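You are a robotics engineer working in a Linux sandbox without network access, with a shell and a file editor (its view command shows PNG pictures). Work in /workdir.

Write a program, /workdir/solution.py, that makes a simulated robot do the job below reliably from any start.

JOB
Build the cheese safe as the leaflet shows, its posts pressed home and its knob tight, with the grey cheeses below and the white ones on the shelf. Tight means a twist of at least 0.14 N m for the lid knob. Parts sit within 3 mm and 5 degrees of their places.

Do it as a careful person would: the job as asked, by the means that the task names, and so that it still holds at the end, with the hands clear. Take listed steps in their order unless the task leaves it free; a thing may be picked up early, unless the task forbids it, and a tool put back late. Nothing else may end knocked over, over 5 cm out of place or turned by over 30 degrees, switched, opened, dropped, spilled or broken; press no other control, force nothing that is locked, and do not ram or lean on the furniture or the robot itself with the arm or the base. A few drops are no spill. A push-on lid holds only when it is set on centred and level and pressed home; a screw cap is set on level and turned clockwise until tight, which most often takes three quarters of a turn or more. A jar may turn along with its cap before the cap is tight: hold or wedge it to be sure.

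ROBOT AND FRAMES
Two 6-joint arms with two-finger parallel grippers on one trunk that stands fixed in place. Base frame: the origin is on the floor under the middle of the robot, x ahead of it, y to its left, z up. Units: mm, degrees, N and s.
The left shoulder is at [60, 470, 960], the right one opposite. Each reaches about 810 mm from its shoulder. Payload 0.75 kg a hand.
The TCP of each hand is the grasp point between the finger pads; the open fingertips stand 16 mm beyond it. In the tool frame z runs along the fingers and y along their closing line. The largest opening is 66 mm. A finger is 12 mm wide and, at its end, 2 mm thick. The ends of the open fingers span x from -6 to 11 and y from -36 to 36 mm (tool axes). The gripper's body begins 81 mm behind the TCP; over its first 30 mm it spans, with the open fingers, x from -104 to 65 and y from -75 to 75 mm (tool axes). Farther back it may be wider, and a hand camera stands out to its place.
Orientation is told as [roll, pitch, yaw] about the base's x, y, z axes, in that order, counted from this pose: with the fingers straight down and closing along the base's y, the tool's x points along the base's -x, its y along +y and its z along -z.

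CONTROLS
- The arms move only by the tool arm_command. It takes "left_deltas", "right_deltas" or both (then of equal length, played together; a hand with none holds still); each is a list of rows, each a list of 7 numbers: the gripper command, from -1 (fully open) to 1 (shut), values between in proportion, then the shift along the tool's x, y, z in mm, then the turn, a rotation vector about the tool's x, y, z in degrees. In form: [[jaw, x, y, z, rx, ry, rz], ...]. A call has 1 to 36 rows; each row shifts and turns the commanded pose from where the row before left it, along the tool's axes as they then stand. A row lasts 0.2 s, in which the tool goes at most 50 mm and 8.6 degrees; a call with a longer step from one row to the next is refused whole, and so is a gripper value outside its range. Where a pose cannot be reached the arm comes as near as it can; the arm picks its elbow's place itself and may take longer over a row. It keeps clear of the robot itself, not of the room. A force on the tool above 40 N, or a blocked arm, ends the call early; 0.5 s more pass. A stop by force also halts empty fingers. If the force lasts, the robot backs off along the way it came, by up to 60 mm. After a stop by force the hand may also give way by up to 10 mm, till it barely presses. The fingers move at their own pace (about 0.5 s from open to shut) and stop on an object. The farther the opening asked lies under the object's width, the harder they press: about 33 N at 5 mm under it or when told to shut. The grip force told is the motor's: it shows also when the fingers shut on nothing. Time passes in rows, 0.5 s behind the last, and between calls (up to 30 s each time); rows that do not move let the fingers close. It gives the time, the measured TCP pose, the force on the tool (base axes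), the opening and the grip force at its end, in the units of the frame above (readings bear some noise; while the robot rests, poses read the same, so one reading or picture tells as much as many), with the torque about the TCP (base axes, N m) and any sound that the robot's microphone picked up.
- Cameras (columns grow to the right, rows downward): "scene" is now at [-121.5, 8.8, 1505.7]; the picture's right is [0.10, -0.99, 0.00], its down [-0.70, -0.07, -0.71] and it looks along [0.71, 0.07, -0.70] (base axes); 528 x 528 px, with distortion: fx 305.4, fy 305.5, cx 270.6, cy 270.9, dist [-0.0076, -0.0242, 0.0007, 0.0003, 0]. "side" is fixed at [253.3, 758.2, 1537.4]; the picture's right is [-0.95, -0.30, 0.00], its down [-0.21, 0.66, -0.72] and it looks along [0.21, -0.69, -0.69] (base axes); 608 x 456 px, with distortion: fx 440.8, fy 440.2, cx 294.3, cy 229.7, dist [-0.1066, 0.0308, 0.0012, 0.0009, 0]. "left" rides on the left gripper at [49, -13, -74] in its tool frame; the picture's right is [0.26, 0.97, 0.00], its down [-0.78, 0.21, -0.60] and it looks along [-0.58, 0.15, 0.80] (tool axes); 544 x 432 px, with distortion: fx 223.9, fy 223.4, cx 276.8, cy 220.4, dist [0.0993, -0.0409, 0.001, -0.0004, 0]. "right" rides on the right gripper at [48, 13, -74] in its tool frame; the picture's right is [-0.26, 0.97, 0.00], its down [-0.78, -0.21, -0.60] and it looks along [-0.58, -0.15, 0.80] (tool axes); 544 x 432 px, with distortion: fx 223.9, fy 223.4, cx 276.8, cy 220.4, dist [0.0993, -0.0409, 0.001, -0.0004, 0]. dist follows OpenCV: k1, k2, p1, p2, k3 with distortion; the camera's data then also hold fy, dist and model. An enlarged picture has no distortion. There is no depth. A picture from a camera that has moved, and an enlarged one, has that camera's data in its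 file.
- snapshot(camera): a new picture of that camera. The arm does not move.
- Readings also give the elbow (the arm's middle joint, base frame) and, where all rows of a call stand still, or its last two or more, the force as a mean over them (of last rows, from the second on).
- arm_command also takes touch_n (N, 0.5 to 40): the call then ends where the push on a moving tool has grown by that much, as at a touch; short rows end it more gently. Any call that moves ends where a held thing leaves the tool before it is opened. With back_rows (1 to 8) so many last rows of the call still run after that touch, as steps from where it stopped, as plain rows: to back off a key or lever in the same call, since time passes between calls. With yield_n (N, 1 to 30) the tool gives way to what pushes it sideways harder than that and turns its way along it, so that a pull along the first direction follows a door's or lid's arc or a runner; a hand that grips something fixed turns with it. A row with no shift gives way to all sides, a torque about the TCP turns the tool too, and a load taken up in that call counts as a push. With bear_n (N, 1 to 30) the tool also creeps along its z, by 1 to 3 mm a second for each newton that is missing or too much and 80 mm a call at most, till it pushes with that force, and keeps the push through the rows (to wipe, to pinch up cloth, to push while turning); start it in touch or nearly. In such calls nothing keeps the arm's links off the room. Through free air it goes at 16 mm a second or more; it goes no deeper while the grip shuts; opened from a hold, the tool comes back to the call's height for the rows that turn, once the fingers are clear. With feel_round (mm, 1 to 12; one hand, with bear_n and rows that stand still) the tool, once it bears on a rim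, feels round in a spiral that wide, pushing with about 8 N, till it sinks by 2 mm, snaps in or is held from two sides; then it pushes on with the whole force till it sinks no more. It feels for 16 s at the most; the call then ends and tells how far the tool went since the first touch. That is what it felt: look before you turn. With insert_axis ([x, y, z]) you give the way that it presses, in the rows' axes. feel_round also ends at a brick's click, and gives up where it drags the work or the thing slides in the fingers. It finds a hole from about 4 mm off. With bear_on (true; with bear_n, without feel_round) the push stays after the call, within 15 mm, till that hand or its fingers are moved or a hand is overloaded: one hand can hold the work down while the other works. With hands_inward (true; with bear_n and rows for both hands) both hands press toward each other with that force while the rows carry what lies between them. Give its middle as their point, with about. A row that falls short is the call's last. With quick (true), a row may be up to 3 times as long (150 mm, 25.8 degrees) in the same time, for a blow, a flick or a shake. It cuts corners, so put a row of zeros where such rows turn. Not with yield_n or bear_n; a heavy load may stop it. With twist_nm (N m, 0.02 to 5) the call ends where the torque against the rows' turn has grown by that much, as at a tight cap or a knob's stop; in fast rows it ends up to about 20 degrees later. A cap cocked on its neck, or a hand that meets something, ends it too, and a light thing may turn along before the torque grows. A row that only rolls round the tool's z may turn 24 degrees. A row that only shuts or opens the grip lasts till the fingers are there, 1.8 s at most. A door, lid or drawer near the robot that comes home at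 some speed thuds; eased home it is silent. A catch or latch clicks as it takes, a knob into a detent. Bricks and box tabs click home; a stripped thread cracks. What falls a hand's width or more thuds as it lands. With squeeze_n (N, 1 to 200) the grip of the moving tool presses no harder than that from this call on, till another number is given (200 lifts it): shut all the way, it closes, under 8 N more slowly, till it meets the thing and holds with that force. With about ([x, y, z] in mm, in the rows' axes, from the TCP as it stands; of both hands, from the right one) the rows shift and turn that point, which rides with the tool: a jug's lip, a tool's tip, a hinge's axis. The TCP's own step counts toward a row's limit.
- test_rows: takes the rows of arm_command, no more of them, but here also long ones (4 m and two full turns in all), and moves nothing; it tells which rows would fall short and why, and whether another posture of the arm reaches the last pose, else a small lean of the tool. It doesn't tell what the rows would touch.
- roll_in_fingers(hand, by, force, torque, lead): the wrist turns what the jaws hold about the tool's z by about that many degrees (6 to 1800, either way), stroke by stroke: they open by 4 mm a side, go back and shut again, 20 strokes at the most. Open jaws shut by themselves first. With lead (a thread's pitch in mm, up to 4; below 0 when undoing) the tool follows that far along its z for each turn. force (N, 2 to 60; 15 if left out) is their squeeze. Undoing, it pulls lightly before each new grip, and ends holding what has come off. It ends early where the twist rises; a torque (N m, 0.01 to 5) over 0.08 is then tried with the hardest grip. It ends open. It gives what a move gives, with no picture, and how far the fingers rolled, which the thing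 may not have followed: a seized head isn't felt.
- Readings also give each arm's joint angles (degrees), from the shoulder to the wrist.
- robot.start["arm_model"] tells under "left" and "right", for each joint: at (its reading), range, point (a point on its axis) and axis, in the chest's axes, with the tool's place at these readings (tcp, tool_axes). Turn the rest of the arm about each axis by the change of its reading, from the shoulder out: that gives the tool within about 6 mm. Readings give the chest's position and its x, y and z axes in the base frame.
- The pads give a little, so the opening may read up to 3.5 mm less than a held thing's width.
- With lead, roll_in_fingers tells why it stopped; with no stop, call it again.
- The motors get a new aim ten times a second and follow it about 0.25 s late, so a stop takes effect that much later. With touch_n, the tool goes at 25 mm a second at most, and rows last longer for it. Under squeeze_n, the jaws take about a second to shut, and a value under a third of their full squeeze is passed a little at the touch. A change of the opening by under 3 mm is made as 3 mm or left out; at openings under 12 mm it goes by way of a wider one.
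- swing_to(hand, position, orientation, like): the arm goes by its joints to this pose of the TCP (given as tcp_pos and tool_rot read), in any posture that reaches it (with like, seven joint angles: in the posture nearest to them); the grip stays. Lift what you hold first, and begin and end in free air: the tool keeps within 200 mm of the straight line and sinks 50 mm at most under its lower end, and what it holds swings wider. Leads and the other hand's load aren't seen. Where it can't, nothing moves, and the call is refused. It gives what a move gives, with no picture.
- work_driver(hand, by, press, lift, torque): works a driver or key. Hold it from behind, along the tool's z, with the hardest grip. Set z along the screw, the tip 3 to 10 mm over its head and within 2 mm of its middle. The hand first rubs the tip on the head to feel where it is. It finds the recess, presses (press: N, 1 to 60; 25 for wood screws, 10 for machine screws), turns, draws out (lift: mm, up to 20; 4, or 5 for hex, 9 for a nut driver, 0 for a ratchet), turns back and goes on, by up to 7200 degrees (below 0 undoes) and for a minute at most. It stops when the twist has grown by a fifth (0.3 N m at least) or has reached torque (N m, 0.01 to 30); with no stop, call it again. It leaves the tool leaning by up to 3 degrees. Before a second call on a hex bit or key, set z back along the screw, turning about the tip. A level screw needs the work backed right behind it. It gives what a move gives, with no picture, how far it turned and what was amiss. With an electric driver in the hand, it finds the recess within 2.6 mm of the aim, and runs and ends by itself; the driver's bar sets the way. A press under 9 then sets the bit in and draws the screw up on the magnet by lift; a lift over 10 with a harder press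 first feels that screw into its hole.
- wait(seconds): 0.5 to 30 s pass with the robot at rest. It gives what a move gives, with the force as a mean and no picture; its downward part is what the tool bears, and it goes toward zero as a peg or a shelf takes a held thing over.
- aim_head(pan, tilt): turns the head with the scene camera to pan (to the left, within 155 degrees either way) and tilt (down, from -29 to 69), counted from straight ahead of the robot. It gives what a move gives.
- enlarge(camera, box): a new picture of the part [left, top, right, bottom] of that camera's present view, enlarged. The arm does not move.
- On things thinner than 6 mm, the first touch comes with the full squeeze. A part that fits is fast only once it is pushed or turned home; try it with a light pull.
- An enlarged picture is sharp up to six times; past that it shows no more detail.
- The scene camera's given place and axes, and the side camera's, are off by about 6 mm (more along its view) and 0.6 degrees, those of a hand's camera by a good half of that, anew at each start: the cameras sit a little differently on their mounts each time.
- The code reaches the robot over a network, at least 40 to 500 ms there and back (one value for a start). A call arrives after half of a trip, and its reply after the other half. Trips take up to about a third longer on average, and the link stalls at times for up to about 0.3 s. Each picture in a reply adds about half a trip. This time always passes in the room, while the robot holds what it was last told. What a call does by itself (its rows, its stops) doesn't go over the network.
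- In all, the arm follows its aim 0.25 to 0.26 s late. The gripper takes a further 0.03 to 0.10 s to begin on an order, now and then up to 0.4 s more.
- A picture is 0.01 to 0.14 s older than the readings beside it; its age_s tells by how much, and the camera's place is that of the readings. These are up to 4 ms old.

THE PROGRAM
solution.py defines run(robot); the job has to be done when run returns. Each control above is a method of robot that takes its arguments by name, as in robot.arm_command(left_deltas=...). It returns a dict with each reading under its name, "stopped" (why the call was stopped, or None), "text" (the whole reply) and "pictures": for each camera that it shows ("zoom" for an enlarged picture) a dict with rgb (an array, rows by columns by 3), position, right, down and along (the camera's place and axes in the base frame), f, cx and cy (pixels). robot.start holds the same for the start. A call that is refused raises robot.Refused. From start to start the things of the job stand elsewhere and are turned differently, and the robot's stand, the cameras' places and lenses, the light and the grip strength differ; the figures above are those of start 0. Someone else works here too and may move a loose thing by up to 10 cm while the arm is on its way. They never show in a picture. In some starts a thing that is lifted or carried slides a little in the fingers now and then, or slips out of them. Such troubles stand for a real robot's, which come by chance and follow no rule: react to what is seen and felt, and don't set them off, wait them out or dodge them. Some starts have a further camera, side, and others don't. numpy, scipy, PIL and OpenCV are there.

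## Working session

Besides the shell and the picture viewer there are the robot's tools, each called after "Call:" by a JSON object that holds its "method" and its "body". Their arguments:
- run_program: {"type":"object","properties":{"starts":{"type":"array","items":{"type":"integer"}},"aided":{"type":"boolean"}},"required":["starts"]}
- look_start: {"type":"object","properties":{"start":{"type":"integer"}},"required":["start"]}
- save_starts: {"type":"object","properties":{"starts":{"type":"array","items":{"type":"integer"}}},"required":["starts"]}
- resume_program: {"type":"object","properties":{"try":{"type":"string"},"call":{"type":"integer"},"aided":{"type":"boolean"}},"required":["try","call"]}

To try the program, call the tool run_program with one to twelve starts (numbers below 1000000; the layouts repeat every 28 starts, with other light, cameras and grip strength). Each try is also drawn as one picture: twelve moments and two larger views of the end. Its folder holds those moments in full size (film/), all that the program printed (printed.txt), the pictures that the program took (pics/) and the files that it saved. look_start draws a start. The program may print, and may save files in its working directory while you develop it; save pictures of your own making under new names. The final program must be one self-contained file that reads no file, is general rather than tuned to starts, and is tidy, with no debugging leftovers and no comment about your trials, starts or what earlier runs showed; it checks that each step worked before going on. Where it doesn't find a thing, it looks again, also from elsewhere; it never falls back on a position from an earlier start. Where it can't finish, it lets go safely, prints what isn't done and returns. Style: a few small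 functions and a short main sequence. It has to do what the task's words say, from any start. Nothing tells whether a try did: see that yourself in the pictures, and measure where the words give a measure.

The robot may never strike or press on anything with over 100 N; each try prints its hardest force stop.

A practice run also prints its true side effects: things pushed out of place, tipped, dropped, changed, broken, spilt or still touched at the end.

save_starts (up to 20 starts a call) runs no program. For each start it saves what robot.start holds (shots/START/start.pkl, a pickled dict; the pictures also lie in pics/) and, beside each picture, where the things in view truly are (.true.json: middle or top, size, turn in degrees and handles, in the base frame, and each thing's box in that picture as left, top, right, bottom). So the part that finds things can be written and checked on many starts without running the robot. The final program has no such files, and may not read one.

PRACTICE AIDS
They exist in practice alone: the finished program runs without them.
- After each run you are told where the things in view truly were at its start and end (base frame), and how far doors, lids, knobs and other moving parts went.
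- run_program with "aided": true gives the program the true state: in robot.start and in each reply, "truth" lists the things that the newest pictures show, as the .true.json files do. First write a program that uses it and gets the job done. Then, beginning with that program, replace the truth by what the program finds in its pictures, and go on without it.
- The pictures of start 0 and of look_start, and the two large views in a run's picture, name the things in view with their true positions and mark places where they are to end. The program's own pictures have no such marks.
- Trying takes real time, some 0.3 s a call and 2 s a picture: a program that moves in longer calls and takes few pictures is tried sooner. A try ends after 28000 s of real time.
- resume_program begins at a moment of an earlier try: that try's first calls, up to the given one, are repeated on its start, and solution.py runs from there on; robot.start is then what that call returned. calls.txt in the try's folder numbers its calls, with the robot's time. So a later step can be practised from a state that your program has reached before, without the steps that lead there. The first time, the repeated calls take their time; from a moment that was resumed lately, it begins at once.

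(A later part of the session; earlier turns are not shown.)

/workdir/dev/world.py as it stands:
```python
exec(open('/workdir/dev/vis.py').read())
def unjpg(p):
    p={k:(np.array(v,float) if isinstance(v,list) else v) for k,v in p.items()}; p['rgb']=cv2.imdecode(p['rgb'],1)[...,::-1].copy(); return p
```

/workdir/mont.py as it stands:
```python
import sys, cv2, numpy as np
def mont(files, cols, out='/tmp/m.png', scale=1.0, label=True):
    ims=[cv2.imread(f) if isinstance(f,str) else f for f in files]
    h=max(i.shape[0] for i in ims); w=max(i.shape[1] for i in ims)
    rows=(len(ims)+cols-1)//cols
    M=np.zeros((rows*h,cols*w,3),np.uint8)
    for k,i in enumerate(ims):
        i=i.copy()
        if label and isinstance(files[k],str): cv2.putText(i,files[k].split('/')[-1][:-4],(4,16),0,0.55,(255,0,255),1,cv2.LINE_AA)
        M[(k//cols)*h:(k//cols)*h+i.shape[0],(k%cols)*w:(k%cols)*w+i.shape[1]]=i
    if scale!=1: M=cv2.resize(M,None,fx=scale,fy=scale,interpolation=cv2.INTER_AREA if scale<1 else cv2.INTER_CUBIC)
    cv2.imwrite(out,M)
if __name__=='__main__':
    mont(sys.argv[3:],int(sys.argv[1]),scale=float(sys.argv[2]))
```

Call:
{"method": "run_program", "body": {"starts": [0,1,2,3,4,6,7,22], "aided": true}}

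```text
start 0: the program ran to its end; ended at 815 s after 458 calls; force stops 0; side effects: safe side is still touched; picture: runs/016_start0/film.png
truly, at the start (base frame, mm): cheese safe base middle [560.0, 80.0, 805.0], turned -90.0 degrees; end panel middle [596.0, 300.0, 848.0], turned -90.0 degrees; long panel middle [665.0, 330.0, 848.0], turned -90.0 degrees; end panel middle [596.0, -140.0, 848.0], turned -90.0 degrees; long panel middle [665.0, -170.0, 848.0], turned -90.0 degrees; slatted shelf middle [475.0, 445.0, 805.0], turned 0.0 degrees; grey goat cheese middle [538.0, 254.0, 800.0], turned -178.0 degrees; grey goat cheese middle [422.0, 335.0, 800.0], turned -90.0 degrees; white goat cheese middle [414.0, 222.0, 800.0], turned 175.0 degrees; white goat cheese middle [510.0, 335.0, 800.0], turned -90.0 degrees; cheese safe lid middle [454.0, -175.0, 797.0], turned -95.0 degrees; corner post middle [405.0, 170.0, 857.0], turned 180.0 degrees; corner post middle [405.0, 110.0, 857.0], turned 180.0 degrees; corner post middle [405.0, 50.0, 857.0], turned 180.0 degrees; corner post middle [405.0, -10.0, 857.0], turned 180.0 degrees; lid knob middle [597.0, -270.0, 802.0], turned 153.0 degrees
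truly, at the end (base frame, mm): cheese safe base middle [523.0, 74.0, 805.0], turned -90.0 degrees; end panel middle [523.0, 165.0, 890.0], turned 0.0 degrees; long panel middle [595.0, 71.0, 1038.0], turned -89.0 degrees; end panel middle [523.0, -16.0, 890.0], turned -180.0 degrees; long panel middle [665.0, -170.0, 848.0], turned -90.0 degrees; slatted shelf middle [524.0, 75.0, 915.0], turned -90.0 degrees; grey goat cheese middle [523.0, 120.0, 842.0], turned -178.0 degrees; grey goat cheese middle [523.0, 31.0, 842.0], turned 130.0 degrees; white goat cheese middle [523.0, 31.0, 915.0], turned -165.0 degrees; white goat cheese middle [525.0, 120.0, 915.0], turned 150.0 degrees; cheese safe lid middle [454.0, -175.0, 797.0], turned -95.0 degrees; corner post middle [588.0, 169.0, 883.0], turned -90.0 degrees; corner post middle [458.0, 169.0, 883.0], turned -179.0 degrees; corner post middle [459.0, -21.0, 883.0], turned -179.0 degrees; corner post middle [589.0, -21.0, 883.0], turned 89.0 degrees; lid knob middle [597.0, -270.0, 802.0], turned 153.0 degrees
long0 RuntimeError(Trouble('the long panel does not go in'))

start 1: the program ran to its end; ended at 605 s after 348 calls; force stops 0; side effects: safe end is still touched; picture: runs/016_start1/film.png
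truly, at the start (base frame, mm): cheese safe base middle [560.0, 130.0, 805.0], turned -90.0 degrees; end panel middle [596.0, 350.0, 848.0], turned -90.0 degrees; long panel middle [665.0, 380.0, 848.0], turned -90.0 degrees; end panel middle [596.0, -90.0, 848.0], turned -90.0 degrees; long panel middle [665.0, -120.0, 848.0], turned -90.0 degrees; slatted shelf middle [475.0, 495.0, 805.0], turned 0.0 degrees; grey goat cheese middle [510.0, 300.0, 800.0], turned -90.0 degrees; grey goat cheese middle [387.0, 379.0, 800.0], turned 71.0 degrees; white goat cheese middle [411.0, 282.0, 800.0], turned -90.0 degrees; white goat cheese middle [510.0, 385.0, 800.0], turned -90.0 degrees; cheese safe lid middle [468.0, -165.0, 797.0], turned -90.0 degrees; corner post middle [405.0, 220.0, 857.0], turned 180.0 degrees; corner post middle [405.0, 160.0, 857.0], turned 180.0 degrees; corner post middle [405.0, 100.0, 857.0], turned 180.0 degrees; corner post middle [405.0, 40.0, 857.0], turned 180.0 degrees; lid knob middle [620.0, -292.0, 802.0], turned 72.0 degrees
truly, at the end (base frame, mm): cheese safe base middle [525.0, 118.0, 805.0], turned -90.0 degrees; end panel middle [524.0, 208.0, 890.0], turned 0.0 degrees; long panel middle [665.0, 380.0, 848.0], turned -90.0 degrees; end panel middle [516.0, 63.0, 1047.0], turned -177.0 degrees; long panel middle [665.0, -120.0, 848.0], turned -90.0 degrees; slatted shelf middle [475.0, 495.0, 805.0], turned 0.0 degrees; grey goat cheese middle [525.0, 164.0, 842.0], turned 60.0 degrees; grey goat cheese middle [526.0, 73.0, 842.0], turned 81.0 degrees; white goat cheese middle [411.0, 282.0, 800.0], turned -90.0 degrees; white goat cheese middle [510.0, 385.0, 800.0], turned -90.0 degrees; cheese safe lid middle [468.0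, -165.0, 797.0], turned -90.0 degrees; corner post middle [590.0, 213.0, 883.0], turned -91.0 degrees; corner post middle [590.0, 23.0, 883.0], turned -90.0 degrees; corner post middle [460.0, 213.0, 883.0], turned 179.0 degrees; corner post middle [460.0, 23.0, 883.0], turned -180.0 degrees; lid knob middle [620.0, -292.0, 802.0], turned 72.0 degrees
end1 RuntimeError(Trouble('the end panel does not go in'))

start 2: the program ran to its end; ended at 577 s after 299 calls; force stops 0; side effects: safe end is still touched; picture: runs/016_start2/film.png
truly, at the start (base frame, mm): cheese safe base middle [560.0, 30.0, 805.0], turned -90.0 degrees; end panel middle [596.0, 250.0, 848.0], turned -90.0 degrees; long panel middle [665.0, 280.0, 848.0], turned -90.0 degrees; end panel middle [596.0, -190.0, 848.0], turned -90.0 degrees; long panel middle [665.0, -220.0, 848.0], turned -90.0 degrees; slatted shelf middle [475.0, 395.0, 805.0], turned 0.0 degrees; grey goat cheese middle [499.0, 204.0, 800.0], turned -131.0 degrees; grey goat cheese middle [422.0, 285.0, 800.0], turned -90.0 degrees; white goat cheese middle [422.0, 200.0, 800.0], turned -90.0 degrees; white goat cheese middle [510.0, 285.0, 800.0], turned -90.0 degrees; cheese safe lid middle [468.0, -265.0, 797.0], turned -90.0 degrees; corner post middle [405.0, 120.0, 857.0], turned -180.0 degrees; corner post middle [405.0, 60.0, 857.0], turned -180.0 degrees; corner post middle [405.0, 0.0, 857.0], turned -180.0 degrees; corner post middle [405.0, -60.0, 857.0], turned -180.0 degrees; lid knob middle [600.0, -395.0, 802.0], turned 153.0 degrees
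truly, at the end (base frame, mm): cheese safe base middle [517.0, 23.0, 809.0], turned -90.0 degrees; end panel middle [503.0, 114.0, 994.0], turned 4.0 degrees; long panel middle [665.0, 280.0, 848.0], turned -90.0 degrees; end panel middle [597.0, -190.0, 848.0], turned -90.0 degrees; long panel middle [665.0, -220.0, 848.0], turned -90.0 degrees; slatted shelf middle [475.0, 395.0, 805.0], turned 0.0 degrees; grey goat cheese middle [513.0, 68.0, 846.0], turned -81.0 degrees; grey goat cheese middle [516.0, -22.0, 846.0], turned 151.0 degrees; white goat cheese middle [422.0, 200.0, 800.0], turned -90.0 degrees; white goat cheese middle [510.0, 285.0, 800.0], turned -90.0 degrees; cheese safe lid middle [468.0, -265.0, 797.0], turned -90.0 degrees; corner post middle [577.0, 118.0, 891.0], turned -90.0 degrees; corner post middle [447.0, 118.0, 883.0], turned 180.0 degrees; corner post middle [448.0, -72.0, 883.0], turned 90.0 degrees; corner post middle [578.0, -72.0, 891.0], turned 91.0 degrees; lid knob middle [600.0, -395.0, 802.0], turned 153.0 degrees
end0 RuntimeError(Trouble('the end panel is not where it was'))

start 3: the program ran to its end; ended at 592 s after 282 calls; force stops 0; side effects: safe end is still touched; picture: runs/016_start3/film.png
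truly, at the start (base frame, mm): cheese safe base middle [560.0, 30.0, 805.0], turned -90.0 degrees; end panel middle [596.0, 250.0, 848.0], turned -90.0 degrees; long panel middle [665.0, 280.0, 848.0], turned -90.0 degrees; end panel middle [596.0, -190.0, 848.0], turned -90.0 degrees; long panel middle [665.0, -220.0, 848.0], turned -90.0 degrees; slatted shelf middle [475.0, 395.0, 805.0], turned 0.0 degrees; grey goat cheese middle [510.0, 200.0, 800.0], turned -90.0 degrees; grey goat cheese middle [422.0, 302.0, 800.0], turned -94.0 degrees; white goat cheese middle [418.0, 236.0, 800.0], turned -176.0 degrees; white goat cheese middle [510.0, 285.0, 800.0], turned -90.0 degrees; cheese safe lid middle [461.0, -328.0, 797.0], turned -87.0 degrees; corner post middle [405.0, 120.0, 857.0], turned 180.0 degrees; corner post middle [405.0, 60.0, 857.0], turned 180.0 degrees; corner post middle [405.0, 0.0, 857.0], turned 180.0 degrees; corner post middle [405.0, -60.0, 857.0], turned 180.0 degrees; lid knob middle [605.0, -345.0, 802.0], turned 180.0 degrees
truly, at the end (base frame, mm): cheese safe base middle [505.0, 28.0, 805.0], turned -86.0 degrees; end panel middle [494.0, 116.0, 1045.0], turned -1.0 degrees; long panel middle [665.0, 280.0, 848.0], turned -90.0 degrees; end panel middle [596.0, -190.0, 848.0], turned -90.0 degrees; long panel middle [665.0, -220.0, 848.0], turned -90.0 degrees; slatted shelf middle [475.0, 395.0, 805.0], turned 0.0 degrees; grey goat cheese middle [501.0, 73.0, 842.0], turned -25.0 degrees; grey goat cheese middle [509.0, -18.0, 842.0], turned -120.0 degrees; white goat cheese middle [418.0, 236.0, 800.0], turned -176.0 degrees; white goat cheese middle [510.0, 285.0, 800.0], turned -90.0 degrees; cheese safe lid middle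 [461.0, -328.0, 797.0], turned -87.0 degrees; corner post middle [563.0, 127.0, 883.0], turned -86.0 degrees; corner post middle [433.0, 118.0, 883.0], turned -176.0 degrees; corner post middle [448.0, -72.0, 883.0], turned 94.0 degrees; corner post middle [577.0, -62.0, 883.0], turned 95.0 degrees; lid knob middle [605.0, -345.0, 802.0], turned 180.0 degrees
end0 RuntimeError(Trouble('the end panel does not go in'))

start 4: the program ran to its end; ended at 387 s after 191 calls; force stops 0; side effects: none; picture: runs/016_start4/film.png
truly, at the start (base frame, mm): cheese safe base middle [560.0, 30.0, 805.0], turned -90.0 degrees; end panel middle [596.0, 250.0, 848.0], turned -90.0 degrees; long panel middle [665.0, 280.0, 848.0], turned -90.0 degrees; end panel middle [596.0, -190.0, 848.0], turned -90.0 degrees; long panel middle [665.0, -220.0, 848.0], turned -90.0 degrees; slatted shelf middle [475.0, 395.0, 805.0], turned 0.0 degrees; grey goat cheese middle [535.0, 197.0, 800.0], turned -145.0 degrees; grey goat cheese middle [391.0, 269.0, 800.0], turned -96.0 degrees; white goat cheese middle [422.0, 200.0, 800.0], turned -90.0 degrees; white goat cheese middle [510.0, 285.0, 800.0], turned -90.0 degrees; cheese safe lid middle [485.0, -216.0, 797.0], turned -88.0 degrees; corner post middle [405.0, 120.0, 857.0], turned 180.0 degrees; corner post middle [405.0, 60.0, 857.0], turned 180.0 degrees; corner post middle [405.0, 0.0, 857.0], turned 180.0 degrees; corner post middle [405.0, -60.0, 857.0], turned 180.0 degrees; lid knob middle [566.0, -373.0, 802.0], turned 100.0 degrees
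truly, at the end (base frame, mm): cheese safe base middle [520.0, 15.0, 805.0], turned -90.0 degrees; end panel middle [596.0, 250.0, 848.0], turned -90.0 degrees; long panel middle [665.0, 280.0, 848.0], turned -90.0 degrees; end panel middle [596.0, -190.0, 848.0], turned -90.0 degrees; long panel middle [665.0, -220.0, 848.0], turned -90.0 degrees; slatted shelf middle [475.0, 395.0, 805.0], turned 0.0 degrees; grey goat cheese middle [535.0, 197.0, 800.0], turned -145.0 degrees; grey goat cheese middle [390.0, 270.0, 800.0], turned -98.0 degrees; white goat cheese middle [422.0, 200.0, 800.0], turned -90.0 degrees; white goat cheese middle [510.0, 285.0, 800.0], turned -90.0 degrees; cheese safe lid middle [485.0, -216.0, 797.0], turned -88.0 degrees; corner post middle [584.0, 111.0, 883.0], turned -90.0 degrees; corner post middle [454.0, 110.0, 883.0], turned 180.0 degrees; corner post middle [455.0, -80.0, 883.0], turned 90.0 degrees; corner post middle [585.0, -79.0, 883.0], turned 90.0 degrees; lid knob middle [566.0, -373.0, 802.0], turned 100.0 degrees
grey0 RuntimeError(Trouble('the grey cheese is not where it was'))

start 6: the program ran to its end; ended at 712 s after 356 calls; force stops 0; side effects: safe end is still touched; picture: runs/016_start6/film.png
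truly, at the start (base frame, mm): cheese safe base middle [560.0, -20.0, 805.0], turned -90.0 degrees; end panel middle [596.0, 200.0, 848.0], turned -90.0 degrees; long panel middle [665.0, 230.0, 848.0], turned -90.0 degrees; end panel middle [596.0, -240.0, 848.0], turned -90.0 degrees; long panel middle [665.0, -270.0, 848.0], turned -90.0 degrees; slatted shelf middle [475.0, 345.0, 805.0], turned 0.0 degrees; grey goat cheese middle [510.0, 150.0, 800.0], turned -90.0 degrees; grey goat cheese middle [443.0, 237.0, 800.0], turned -90.0 degrees; white goat cheese middle [412.0, 133.0, 800.0], turned 126.0 degrees; white goat cheese middle [510.0, 235.0, 800.0], turned -90.0 degrees; cheese safe lid middle [459.0, -396.0, 797.0], turned -100.0 degrees; corner post middle [405.0, 70.0, 857.0], turned 180.0 degrees; corner post middle [405.0, 10.0, 857.0], turned 180.0 degrees; corner post middle [405.0, -50.0, 857.0], turned 180.0 degrees; corner post middle [405.0, -110.0, 857.0], turned 180.0 degrees; lid knob middle [595.0, -448.0, 802.0], turned 90.0 degrees
truly, at the end (base frame, mm): cheese safe base middle [523.0, -28.0, 805.0], turned -92.0 degrees; end panel middle [528.0, 63.0, 890.0], turned -2.0 degrees; long panel middle [665.0, 230.0, 848.0], turned -90.0 degrees; end panel middle [516.0, -118.0, 1036.0], turned 178.0 degrees; long panel middle [665.0, -270.0, 848.0], turned -90.0 degrees; slatted shelf middle [475.0, 345.0, 805.0], turned 0.0 degrees; grey goat cheese middle [524.0, 15.0, 842.0], turned 26.0 degrees; grey goat cheese middle [522.0, -73.0, 842.0], turned -133.0 degrees; white goat cheese middle [412.0, 133.0, 800.0], turned 126.0 degrees; white goat cheese middle [510.0, 235.0, 800.0], turned -90.0 degrees; cheese safe lid middle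 [459.0, -396.0, 797.0], turned -100.0 degrees; corner post middle [592.0, 64.0, 883.0], turned -93.0 degrees; corner post middle [462.0, 70.0, 883.0], turned -93.0 degrees; corner post middle [454.0, -120.0, 883.0], turned 86.0 degrees; corner post middle [584.0, -126.0, 883.0], turned 87.0 degrees; lid knob middle [595.0, -448.0, 802.0], turned 90.0 degrees
end1 RuntimeError(Trouble('the end panel does not go in'))

start 7: the program ran to its end; ended at 648 s after 335 calls; force stops 0; side effects: safe shelf is still touched; picture: runs/016_start7/film.png
truly, at the start (base frame, mm): cheese safe base middle [560.0, 30.0, 805.0], turned -90.0 degrees; end panel middle [596.0, 250.0, 848.0], turned -90.0 degrees; long panel middle [665.0, 280.0, 848.0], turned -90.0 degrees; end panel middle [596.0, -190.0, 848.0], turned -90.0 degrees; long panel middle [665.0, -220.0, 848.0], turned -90.0 degrees; slatted shelf middle [475.0, 395.0, 805.0], turned 0.0 degrees; grey goat cheese middle [510.0, 200.0, 800.0], turned -90.0 degrees; grey goat cheese middle [452.0, 291.0, 800.0], turned -4.0 degrees; white goat cheese middle [422.0, 200.0, 800.0], turned -90.0 degrees; white goat cheese middle [532.0, 269.0, 800.0], turned 87.0 degrees; cheese safe lid middle [468.0, -265.0, 797.0], turned -90.0 degrees; corner post middle [405.0, 120.0, 857.0], turned 180.0 degrees; corner post middle [405.0, 60.0, 857.0], turned 180.0 degrees; corner post middle [405.0, 0.0, 857.0], turned 180.0 degrees; corner post middle [405.0, -60.0, 857.0], turned 180.0 degrees; lid knob middle [605.0, -345.0, 802.0], turned 180.0 degrees
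truly, at the end (base frame, mm): cheese safe base middle [527.0, 25.0, 805.0], turned -91.0 degrees; end panel middle [528.0, 116.0, 890.0], turned -1.0 degrees; long panel middle [665.0, 280.0, 848.0], turned -90.0 degrees; end panel middle [525.0, -66.0, 890.0], turned 179.0 degrees; long panel middle [665.0, -220.0, 848.0], turned -90.0 degrees; slatted shelf middle [515.0, 35.0, 998.0], turned -95.0 degrees; grey goat cheese middle [529.0, 69.0, 842.0], turned 0.0 degrees; grey goat cheese middle [528.0, -20.0, 842.0], turned -15.0 degrees; white goat cheese middle [422.0, 200.0, 800.0], turned -90.0 degrees; white goat cheese middle [532.0, 269.0, 800.0], turned 87.0 degrees; cheese safe lid middle [468.0, -265.0, 797.0], turned -90.0 degrees; corner post middle [594.0, 119.0, 883.0], turned -92.0 degrees; corner post middle [464.0, 121.0, 883.0], turned 178.0 degrees; corner post middle [461.0, -68.0, 883.0], turned 88.0 degrees; corner post middle [591.0, -71.0, 883.0], turned 89.0 degrees; lid knob middle [605.0, -345.0, 802.0], turned 180.0 degrees
shelf RuntimeError(Trouble('the shelf is not where it was'))

start 22: the program ran to its end; ended at 680 s after 323 calls; force stops 0; side effects: safe end is still touched; picture: runs/016_start22/film.png
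truly, at the start (base frame, mm): cheese safe base middle [560.0, -70.0, 805.0], turned -90.0 degrees; end panel middle [596.0, 150.0, 848.0], turned -90.0 degrees; long panel middle [665.0, 180.0, 848.0], turned -90.0 degrees; end panel middle [596.0, -290.0, 848.0], turned -90.0 degrees; long panel middle [665.0, -320.0, 848.0], turned -90.0 degrees; slatted shelf middle [475.0, 295.0, 805.0], turned 0.0 degrees; grey goat cheese middle [510.0, 100.0, 800.0], turned -90.0 degrees; grey goat cheese middle [373.0, 168.0, 800.0], turned 168.0 degrees; white goat cheese middle [422.0, 100.0, 800.0], turned -90.0 degrees; white goat cheese middle [516.0, 205.0, 800.0], turned -84.0 degrees; cheese safe lid middle [431.0, -407.0, 797.0], turned 85.0 degrees; corner post middle [405.0, 20.0, 857.0], turned 180.0 degrees; corner post middle [405.0, -40.0, 857.0], turned 180.0 degrees; corner post middle [405.0, -100.0, 857.0], turned 180.0 degrees; corner post middle [405.0, -160.0, 857.0], turned 180.0 degrees; lid knob middle [571.0, -417.0, 802.0], turned -69.0 degrees
truly, at the end (base frame, mm): cheese safe base middle [517.0, -86.0, 805.0], turned -91.0 degrees; end panel middle [532.0, 17.0, 1033.0], turned 2.0 degrees; long panel middle [665.0, 180.0, 848.0], turned -90.0 degrees; end panel middle [597.0, -290.0, 848.0], turned -90.0 degrees; long panel middle [665.0, -320.0, 848.0], turned -90.0 degrees; slatted shelf middle [475.0, 295.0, 805.0], turned 0.0 degrees; grey goat cheese middle [519.0, -41.0, 842.0], turned 49.0 degrees; grey goat cheese middle [515.0, -132.0, 842.0], turned 77.0 degrees; white goat cheese middle [422.0, 100.0, 800.0], turned -90.0 degrees; white goat cheese middle [516.0, 205.0, 800.0], turned -84.0 degrees; cheese safe lid middle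 [431.0, -407.0, 797.0], turned 85.0 degrees; corner post middle [583.0, 8.0, 883.0], turned -91.0 degrees; corner post middle [453.0, 10.0, 884.0], turned -92.0 degrees; corner post middle [451.0, -180.0, 883.0], turned 179.0 degrees; corner post middle [581.0, -182.0, 883.0], turned 90.0 degrees; lid knob middle [571.0, -417.0, 802.0], turned -69.0 degrees
end0 RuntimeError(Trouble('the end panel does not go in'))
```

```bash
cd /workdir
grep -n "STEP end0" -A70 runs/016_start3/log.txt | cut -c1-230 | sed 's/^[0-9]*-//' 
```

```text
345: 233  512.7 STEP end0
 233  512.7 > choose
 233  512.7 PLAN end panel left final cost 1.5 grip [ -0.     6.8  122.43] tilt 40 roll 180 head -87 -0 spare 59 106 slide 0
 233  512.7 > grasp
 234  521.4   move l 25 at [595.7 290.7 947. ] err [ 0.33  1.84 -0.03] [ 0.06 -0.23  0.56] F [0.7 0.5 2. ] op 24.9  
 235  521.4   fit ['l221'] base:75/0.83 end p:90/0.93 long :127/0.84 shelf:69/0.75 grey :25/1.00 white:28/1.00 white:4/1.00 post:40/0.93 post:125/0.96 | hand(5.5,0.7) end p(0.2,0.3) | chi 24
 236  523.8   move l 3 at [596.2 273.4 925.2] err [-0.43  0.59 -2.85] [0.03 0.26 0.34] F [-3.6  0.7 -0.4] op 24.9  
 237  523.8   fit ['l221'] base:80/0.79 end p:105/0.92 long :136/0.84 shelf:87/0.83 grey :26/0.96 white:32/1.00 post:45/0.91 post:131/0.97 |  | chi 14
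 238  526.0   move l 2 at [596.1 255.7 907.9] err [-1.47 -1.12 -1.  ] [ 0.19  0.36 -0.24] F [-5.3  1.6  0.3] op 24.9  
 239  527.2   move l 1 at [596.1 254.9 910. ] err [-1.46 -1.96  1.07] [-0.13 -0.1  -0.26] F [ 5.3 -1.6  0.1] op 24.9  
 240  528.5   move l 1 at [595.3 255.6 907.9] err [-2.17 -1.2  -1.03] [0.09 0.29 0.03] F [-5.4  0.   0.5] op 24.9  
 241  529.7   move l 1 at [596.7 256.7 907.3] err [-0.77 -0.19 -1.62] [0.08 0.21 0.09] F [-3.5  0.5 -0.7] op 24.9  
 243  532.8   move l 3 at [596.9 256.8 940.3] err [-0.23  0.18  0.75] [ 0.02  0.08 -0.05] F [ 0.2 -0.3 -1.7] op 4.9  {'free': False}
 244  532.8   fit ['l221'] end p:102/0.94 | end p(0.9,0.6) | chi 1
 244  532.8   fit ['l221'] base:83/0.86 long :104/0.83 shelf:46/0.76 grey :37/1.00 white:26/1.00 post:59/0.90 post:150/0.98 |  | chi 6
 244  532.8 > put_in
 246  547.6   move l 51 at [ 512.9  122.5 1097.7] err [-0.39  1.52 -0.98] [0.02 0.23 0.13] F [ 4.4 -4.1  1.7] op 4.9  
 246  547.6 > line_up
 247  547.6   fit ['l221'] end p:106/0.87 | end p(0.8,0.3) | chi 1
 247  547.6   fit ['l221'] base:23/0.91 long :112/0.84 end p:30/0.80 long :71/0.65 shelf:138/0.78 white:12/1.00 lid:26/0.81 post:7/0.57 post:49/0.67 knob:10/0.50 | hand(2.0,0.6) | chi 4
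 248  547.6   fit ['s1869'] base:28/0.93 end p:165/0.76 long :71/0.25 grey :15/0.80 post:173/0.87 post:71/0.83 | scene(0.9,0.1) hand(2.8,0.4) end p(3.8,2.4) | chi 88
 248  547.6   fit ['s1869'] base:28/0.93 end p:163/0.79 grey :15/0.87 post:173/0.87 post:69/0.83 | scene(0.6,0.1) hand(3.0,0.4) base(0.4,0.3) end p(3.5,2.1) | chi 88
 249  550.9   move l 2 at [ 517.1  122.1 1088.4] err [-0.37  0.98 -1.96] [ 0.3  -0.03 -0.11] F [-4.   3.6 -3. ] op 4.9  
 250  550.9   fit ['l221'] end p:106/0.87 | end p(0.7,1.4) | chi 4
 250  550.9   fit ['l221'] base:25/0.92 long :119/0.80 end p:33/0.94 long :70/0.73 shelf:138/0.80 white:16/0.94 lid:34/0.82 post:9/0.44 post:55/0.76 knob:14/0.43 | hand(1.0,0.1) | chi 6
 251  550.9   fit ['s1869'] base:28/0.93 end p:139/0.79 long :74/0.31 grey :16/0.81 post:153/0.88 post:66/0.77 | end p(0.9,1.2) | chi 22
 251  550.9   fit ['s1869'] base:28/0.93 end p:144/0.79 grey :16/0.88 post:154/0.89 post:65/0.74 | end p(0.9,1.2) | chi 22
 252  554.0   move l 1 at [ 517.8  119.6 1086.7] err [ 1.18 -1.35  1.57] [-0.41 -0.36 -0.13] F [ 1.7 -1.2  1.4] op 4.9  
 253  555.2   move l 1 at [ 514.6  122.6 1084.9] err [-1.98  1.63 -0.26] [0.13 0.29 0.03] F [ 3.5 -4.   0.6] op 4.9  
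 254  556.5   move l 1 at [ 516.3  120.5 1083.7] err [-0.24 -0.46 -1.42] [ 0.12  0.19 -0.17] F [-3.3  3.6 -2.3] op 4.9  
 254  556.5 REL None [  0.87   1.18 132.56   0.19  -0.12  -0.17]
 254  556.5 > feel_in
 255  558.1   move l 3 at [ 516.7  120.6 1078.1] err [ 0.14 -0.39  2.93] [ 0.09  0.   -0.12] F [ 3.4 -4.   1.3] op 4.9  {'free': False}
 255  558.1 REL True [  0.85   0.4  126.93   0.    -0.09  -0.12]
 255  558.1 > lower
 256  559.5   move l 3 at [ 516.7  122.4 1076.8] err [ 0.08  1.37 11.68] [-0.51 -1.22  0.1 ] F [ 3.3 -3.7  5.5] op 4.9  {'free': False}
 257  559.5   fit ['l221'] end p:110/0.88 | end p(1.1,0.8) | chi 2
 257  559.5   fit ['l221'] base:24/0.96 long :130/0.79 end p:38/0.82 long :72/0.71 shelf:156/0.78 white:15/1.00 lid:33/0.82 post:14/0.64 post:60/0.82 knob:10/0.30 |  | chi 1
 257  559.5 REL False [  2.02  -3.24 124.93  -0.51   0.56  -0.24]
 258  561.9   move l 2 at [ 513.7  122.3 1093.3] err [-0.98  1.18 -2.51] [0.09 0.26 0.01] F [-3.4  4.7 -3. ] op 4.9  {'free': False}
 258  561.9 > line_up
 259  561.9   fit ['l221'] end p:106/0.84 | end p(1.1,0.2) | chi 1
 259  561.9   fit ['l221'] base:23/0.91 long :121/0.84 end p:37/0.84 long :70/0.69 shelf:134/0.81 white:16/0.81 lid:30/0.87 post:11/0.36 post:50/0.78 knob:10/0.50 |  | chi 1
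 260  561.9   fit ['s1869'] base:28/0.93 end p:142/0.75 long :75/0.32 grey :14/0.86 post:159/0.90 post:66/0.85 | end p(1.4,0.9) | chi 15
 260  561.9   fit ['s1869'] base:28/0.93 end p:140/0.76 grey :15/0.80 post:157/0.89 post:66/0.85 | end p(1.4,0.8) | chi 14
 261  565.0   move l 1 at [ 516.   122.4 1087.9] err [-0.71  1.37 -1.66] [ 0.34  0.16 -0.03] F [-2.   2.7 -3.1] op 4.9  
 262  566.2   move l 1 at [ 516.4  122.  1087.1] err [-0.32  1.02 -2.43] [0.15 0.58 0.27] F [-2.6  2.9 -2. ] op 4.9  
 263  567.4   move l 1 at [ 516.9  122.  1089.8] err [0.2  0.95 0.25] [0.1  0.08 0.17] F [ 3.2 -3.   1.1] op 4.9  
 264  567.4   fit ['l221'] end p:107/0.87 | end p(0.7,1.0) | chi 2
 264  567.4   fit ['l221'] base:23/0.91 long :124/0.84 end p:39/0.79 long :69/0.72 shelf:139/0.82 grey :4/1.00 white:16/0.94 lid:33/0.79 post:10/0.30 post:54/0.72 knob:10/0.70 |  | chi 1
 265  567.4   fit ['s1869'] base:28/0.93 end p:136/0.79 long :78/0.35 grey :16/0.81 post:157/0.89 post:66/0.85 | end p(0.6,0.4) | chi 13
 265  567.4   fit ['s1869'] base:28/0.93 end p:136/0.79 grey :16/0.81 post:158/0.89 post:66/0.83 | end p(0.6,0.3) | chi 11
 266  570.2   move l 1 at [ 515.4  121.2 1087.5] err [0.18 0.12 1.83] [-0.29  0.13 -0.16] F [ 2.8 -4.6  1.8] op 4.9  
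 266  570.2 REL None [  0.65   0.7  135.82   0.13   0.3   -0.16]
 266  570.2 > feel_in
 267  571.7   move l 3 at [ 514.9  121.  1076.6] err [-0.28 -0.1   0.98] [-0.2  -0.44  0.17] F [ 3.9 -3.8  1.3] op 4.9  {'free': False}
 267  571.7 REL True [  0.56  -0.07 125.02  -0.44   0.2    0.17]
 267  571.7 > lower
 268  573.1   move l 2 at [ 519.2  123.3 1073.8] err [4.03 2.22 8.14] [-0.62 -1.41  0.09] F [ 2.7 -1.7  6.6] op 4.9  {'free': False}
 269  573.1   fit ['l221'] end p:109/0.89 | end p(1.4,0.7) | chi 4
 269  573.1   fit ['l221'] base:25/0.88 long :137/0.82 end p:35/0.89 long :74/0.70 shelf:161/0.78 white:12/1.00 lid:33/0.85 post:11/0.64 post:61/0.82 knob:14/0.36 |  | chi 2
 269  573.1 REL False [  1.91  -6.9  121.3   -1.36   1.02   0.68]
 270  575.7   move l 3 at [ 514.5  121.6 1095.3] err [-0.91  0.37 -1.27] [0.29 0.07 0.09] F [-3.4  4.5 -2.3] op 4.9  {'free': False}
 270  575.7 > line_up
 271  575.7   fit ['l221'] end p:107/0.84 | end p(0.8,0.5) | chi 1
 271  575.7   fit ['l221'] base:25/0.88 long :117/0.82 end p:35/0.89 long :72/0.74 shelf:123/0.78 grey :4/1.00 white:13/1.00 lid:31/0.87 post:12/0.50 post:54/0.76 knob:11/0.45 |  | chi 1
 272  575.7   fit ['s1869'] base:28/0.93 end p:147/0.79 long :78/0.28 grey :15/0.87 post:155/0.91 post:68/0.87 | hand(0.9,0.1) end p(1.5,1.3) | chi 19
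 272  575.7   fit ['s1869'] base:28/0.93 end p:147/0.78 grey :15/0.87 post:155/0.90 post:66/0.86 | hand(0.9,0.1) end p(1.5,1.4) | chi 18
 273  578.8   move l 1 at [ 512.6  121.  1093. ] err [-0.62 -0.38  1.34] [-0.16 -0.28 -0.35] F [ 3.7 -3.6  0.7] op 4.9  
 274  578.8   fit ['l221'] end p:106/0.83 |  | chi 0
 274  578.8   fit ['l221'] base:23/0.87 long :115/0.81 end p:36/0.81 long :69/0.70 shelf:138/0.76 white:11/1.00 lid:29/0.79 post:13/0.62 post:55/0.80 knob:11/0.55 |  | chi 1
```

```bash
cd /workdir && python3 mont.py 2 0.85 runs/016_start3/ov/0247.jpg runs/016_start3/ov/0248.jpg runs/016_start3/ov/0257.jpg runs/016_start3/ov/0237.jpg
```

```text
(no output)
```

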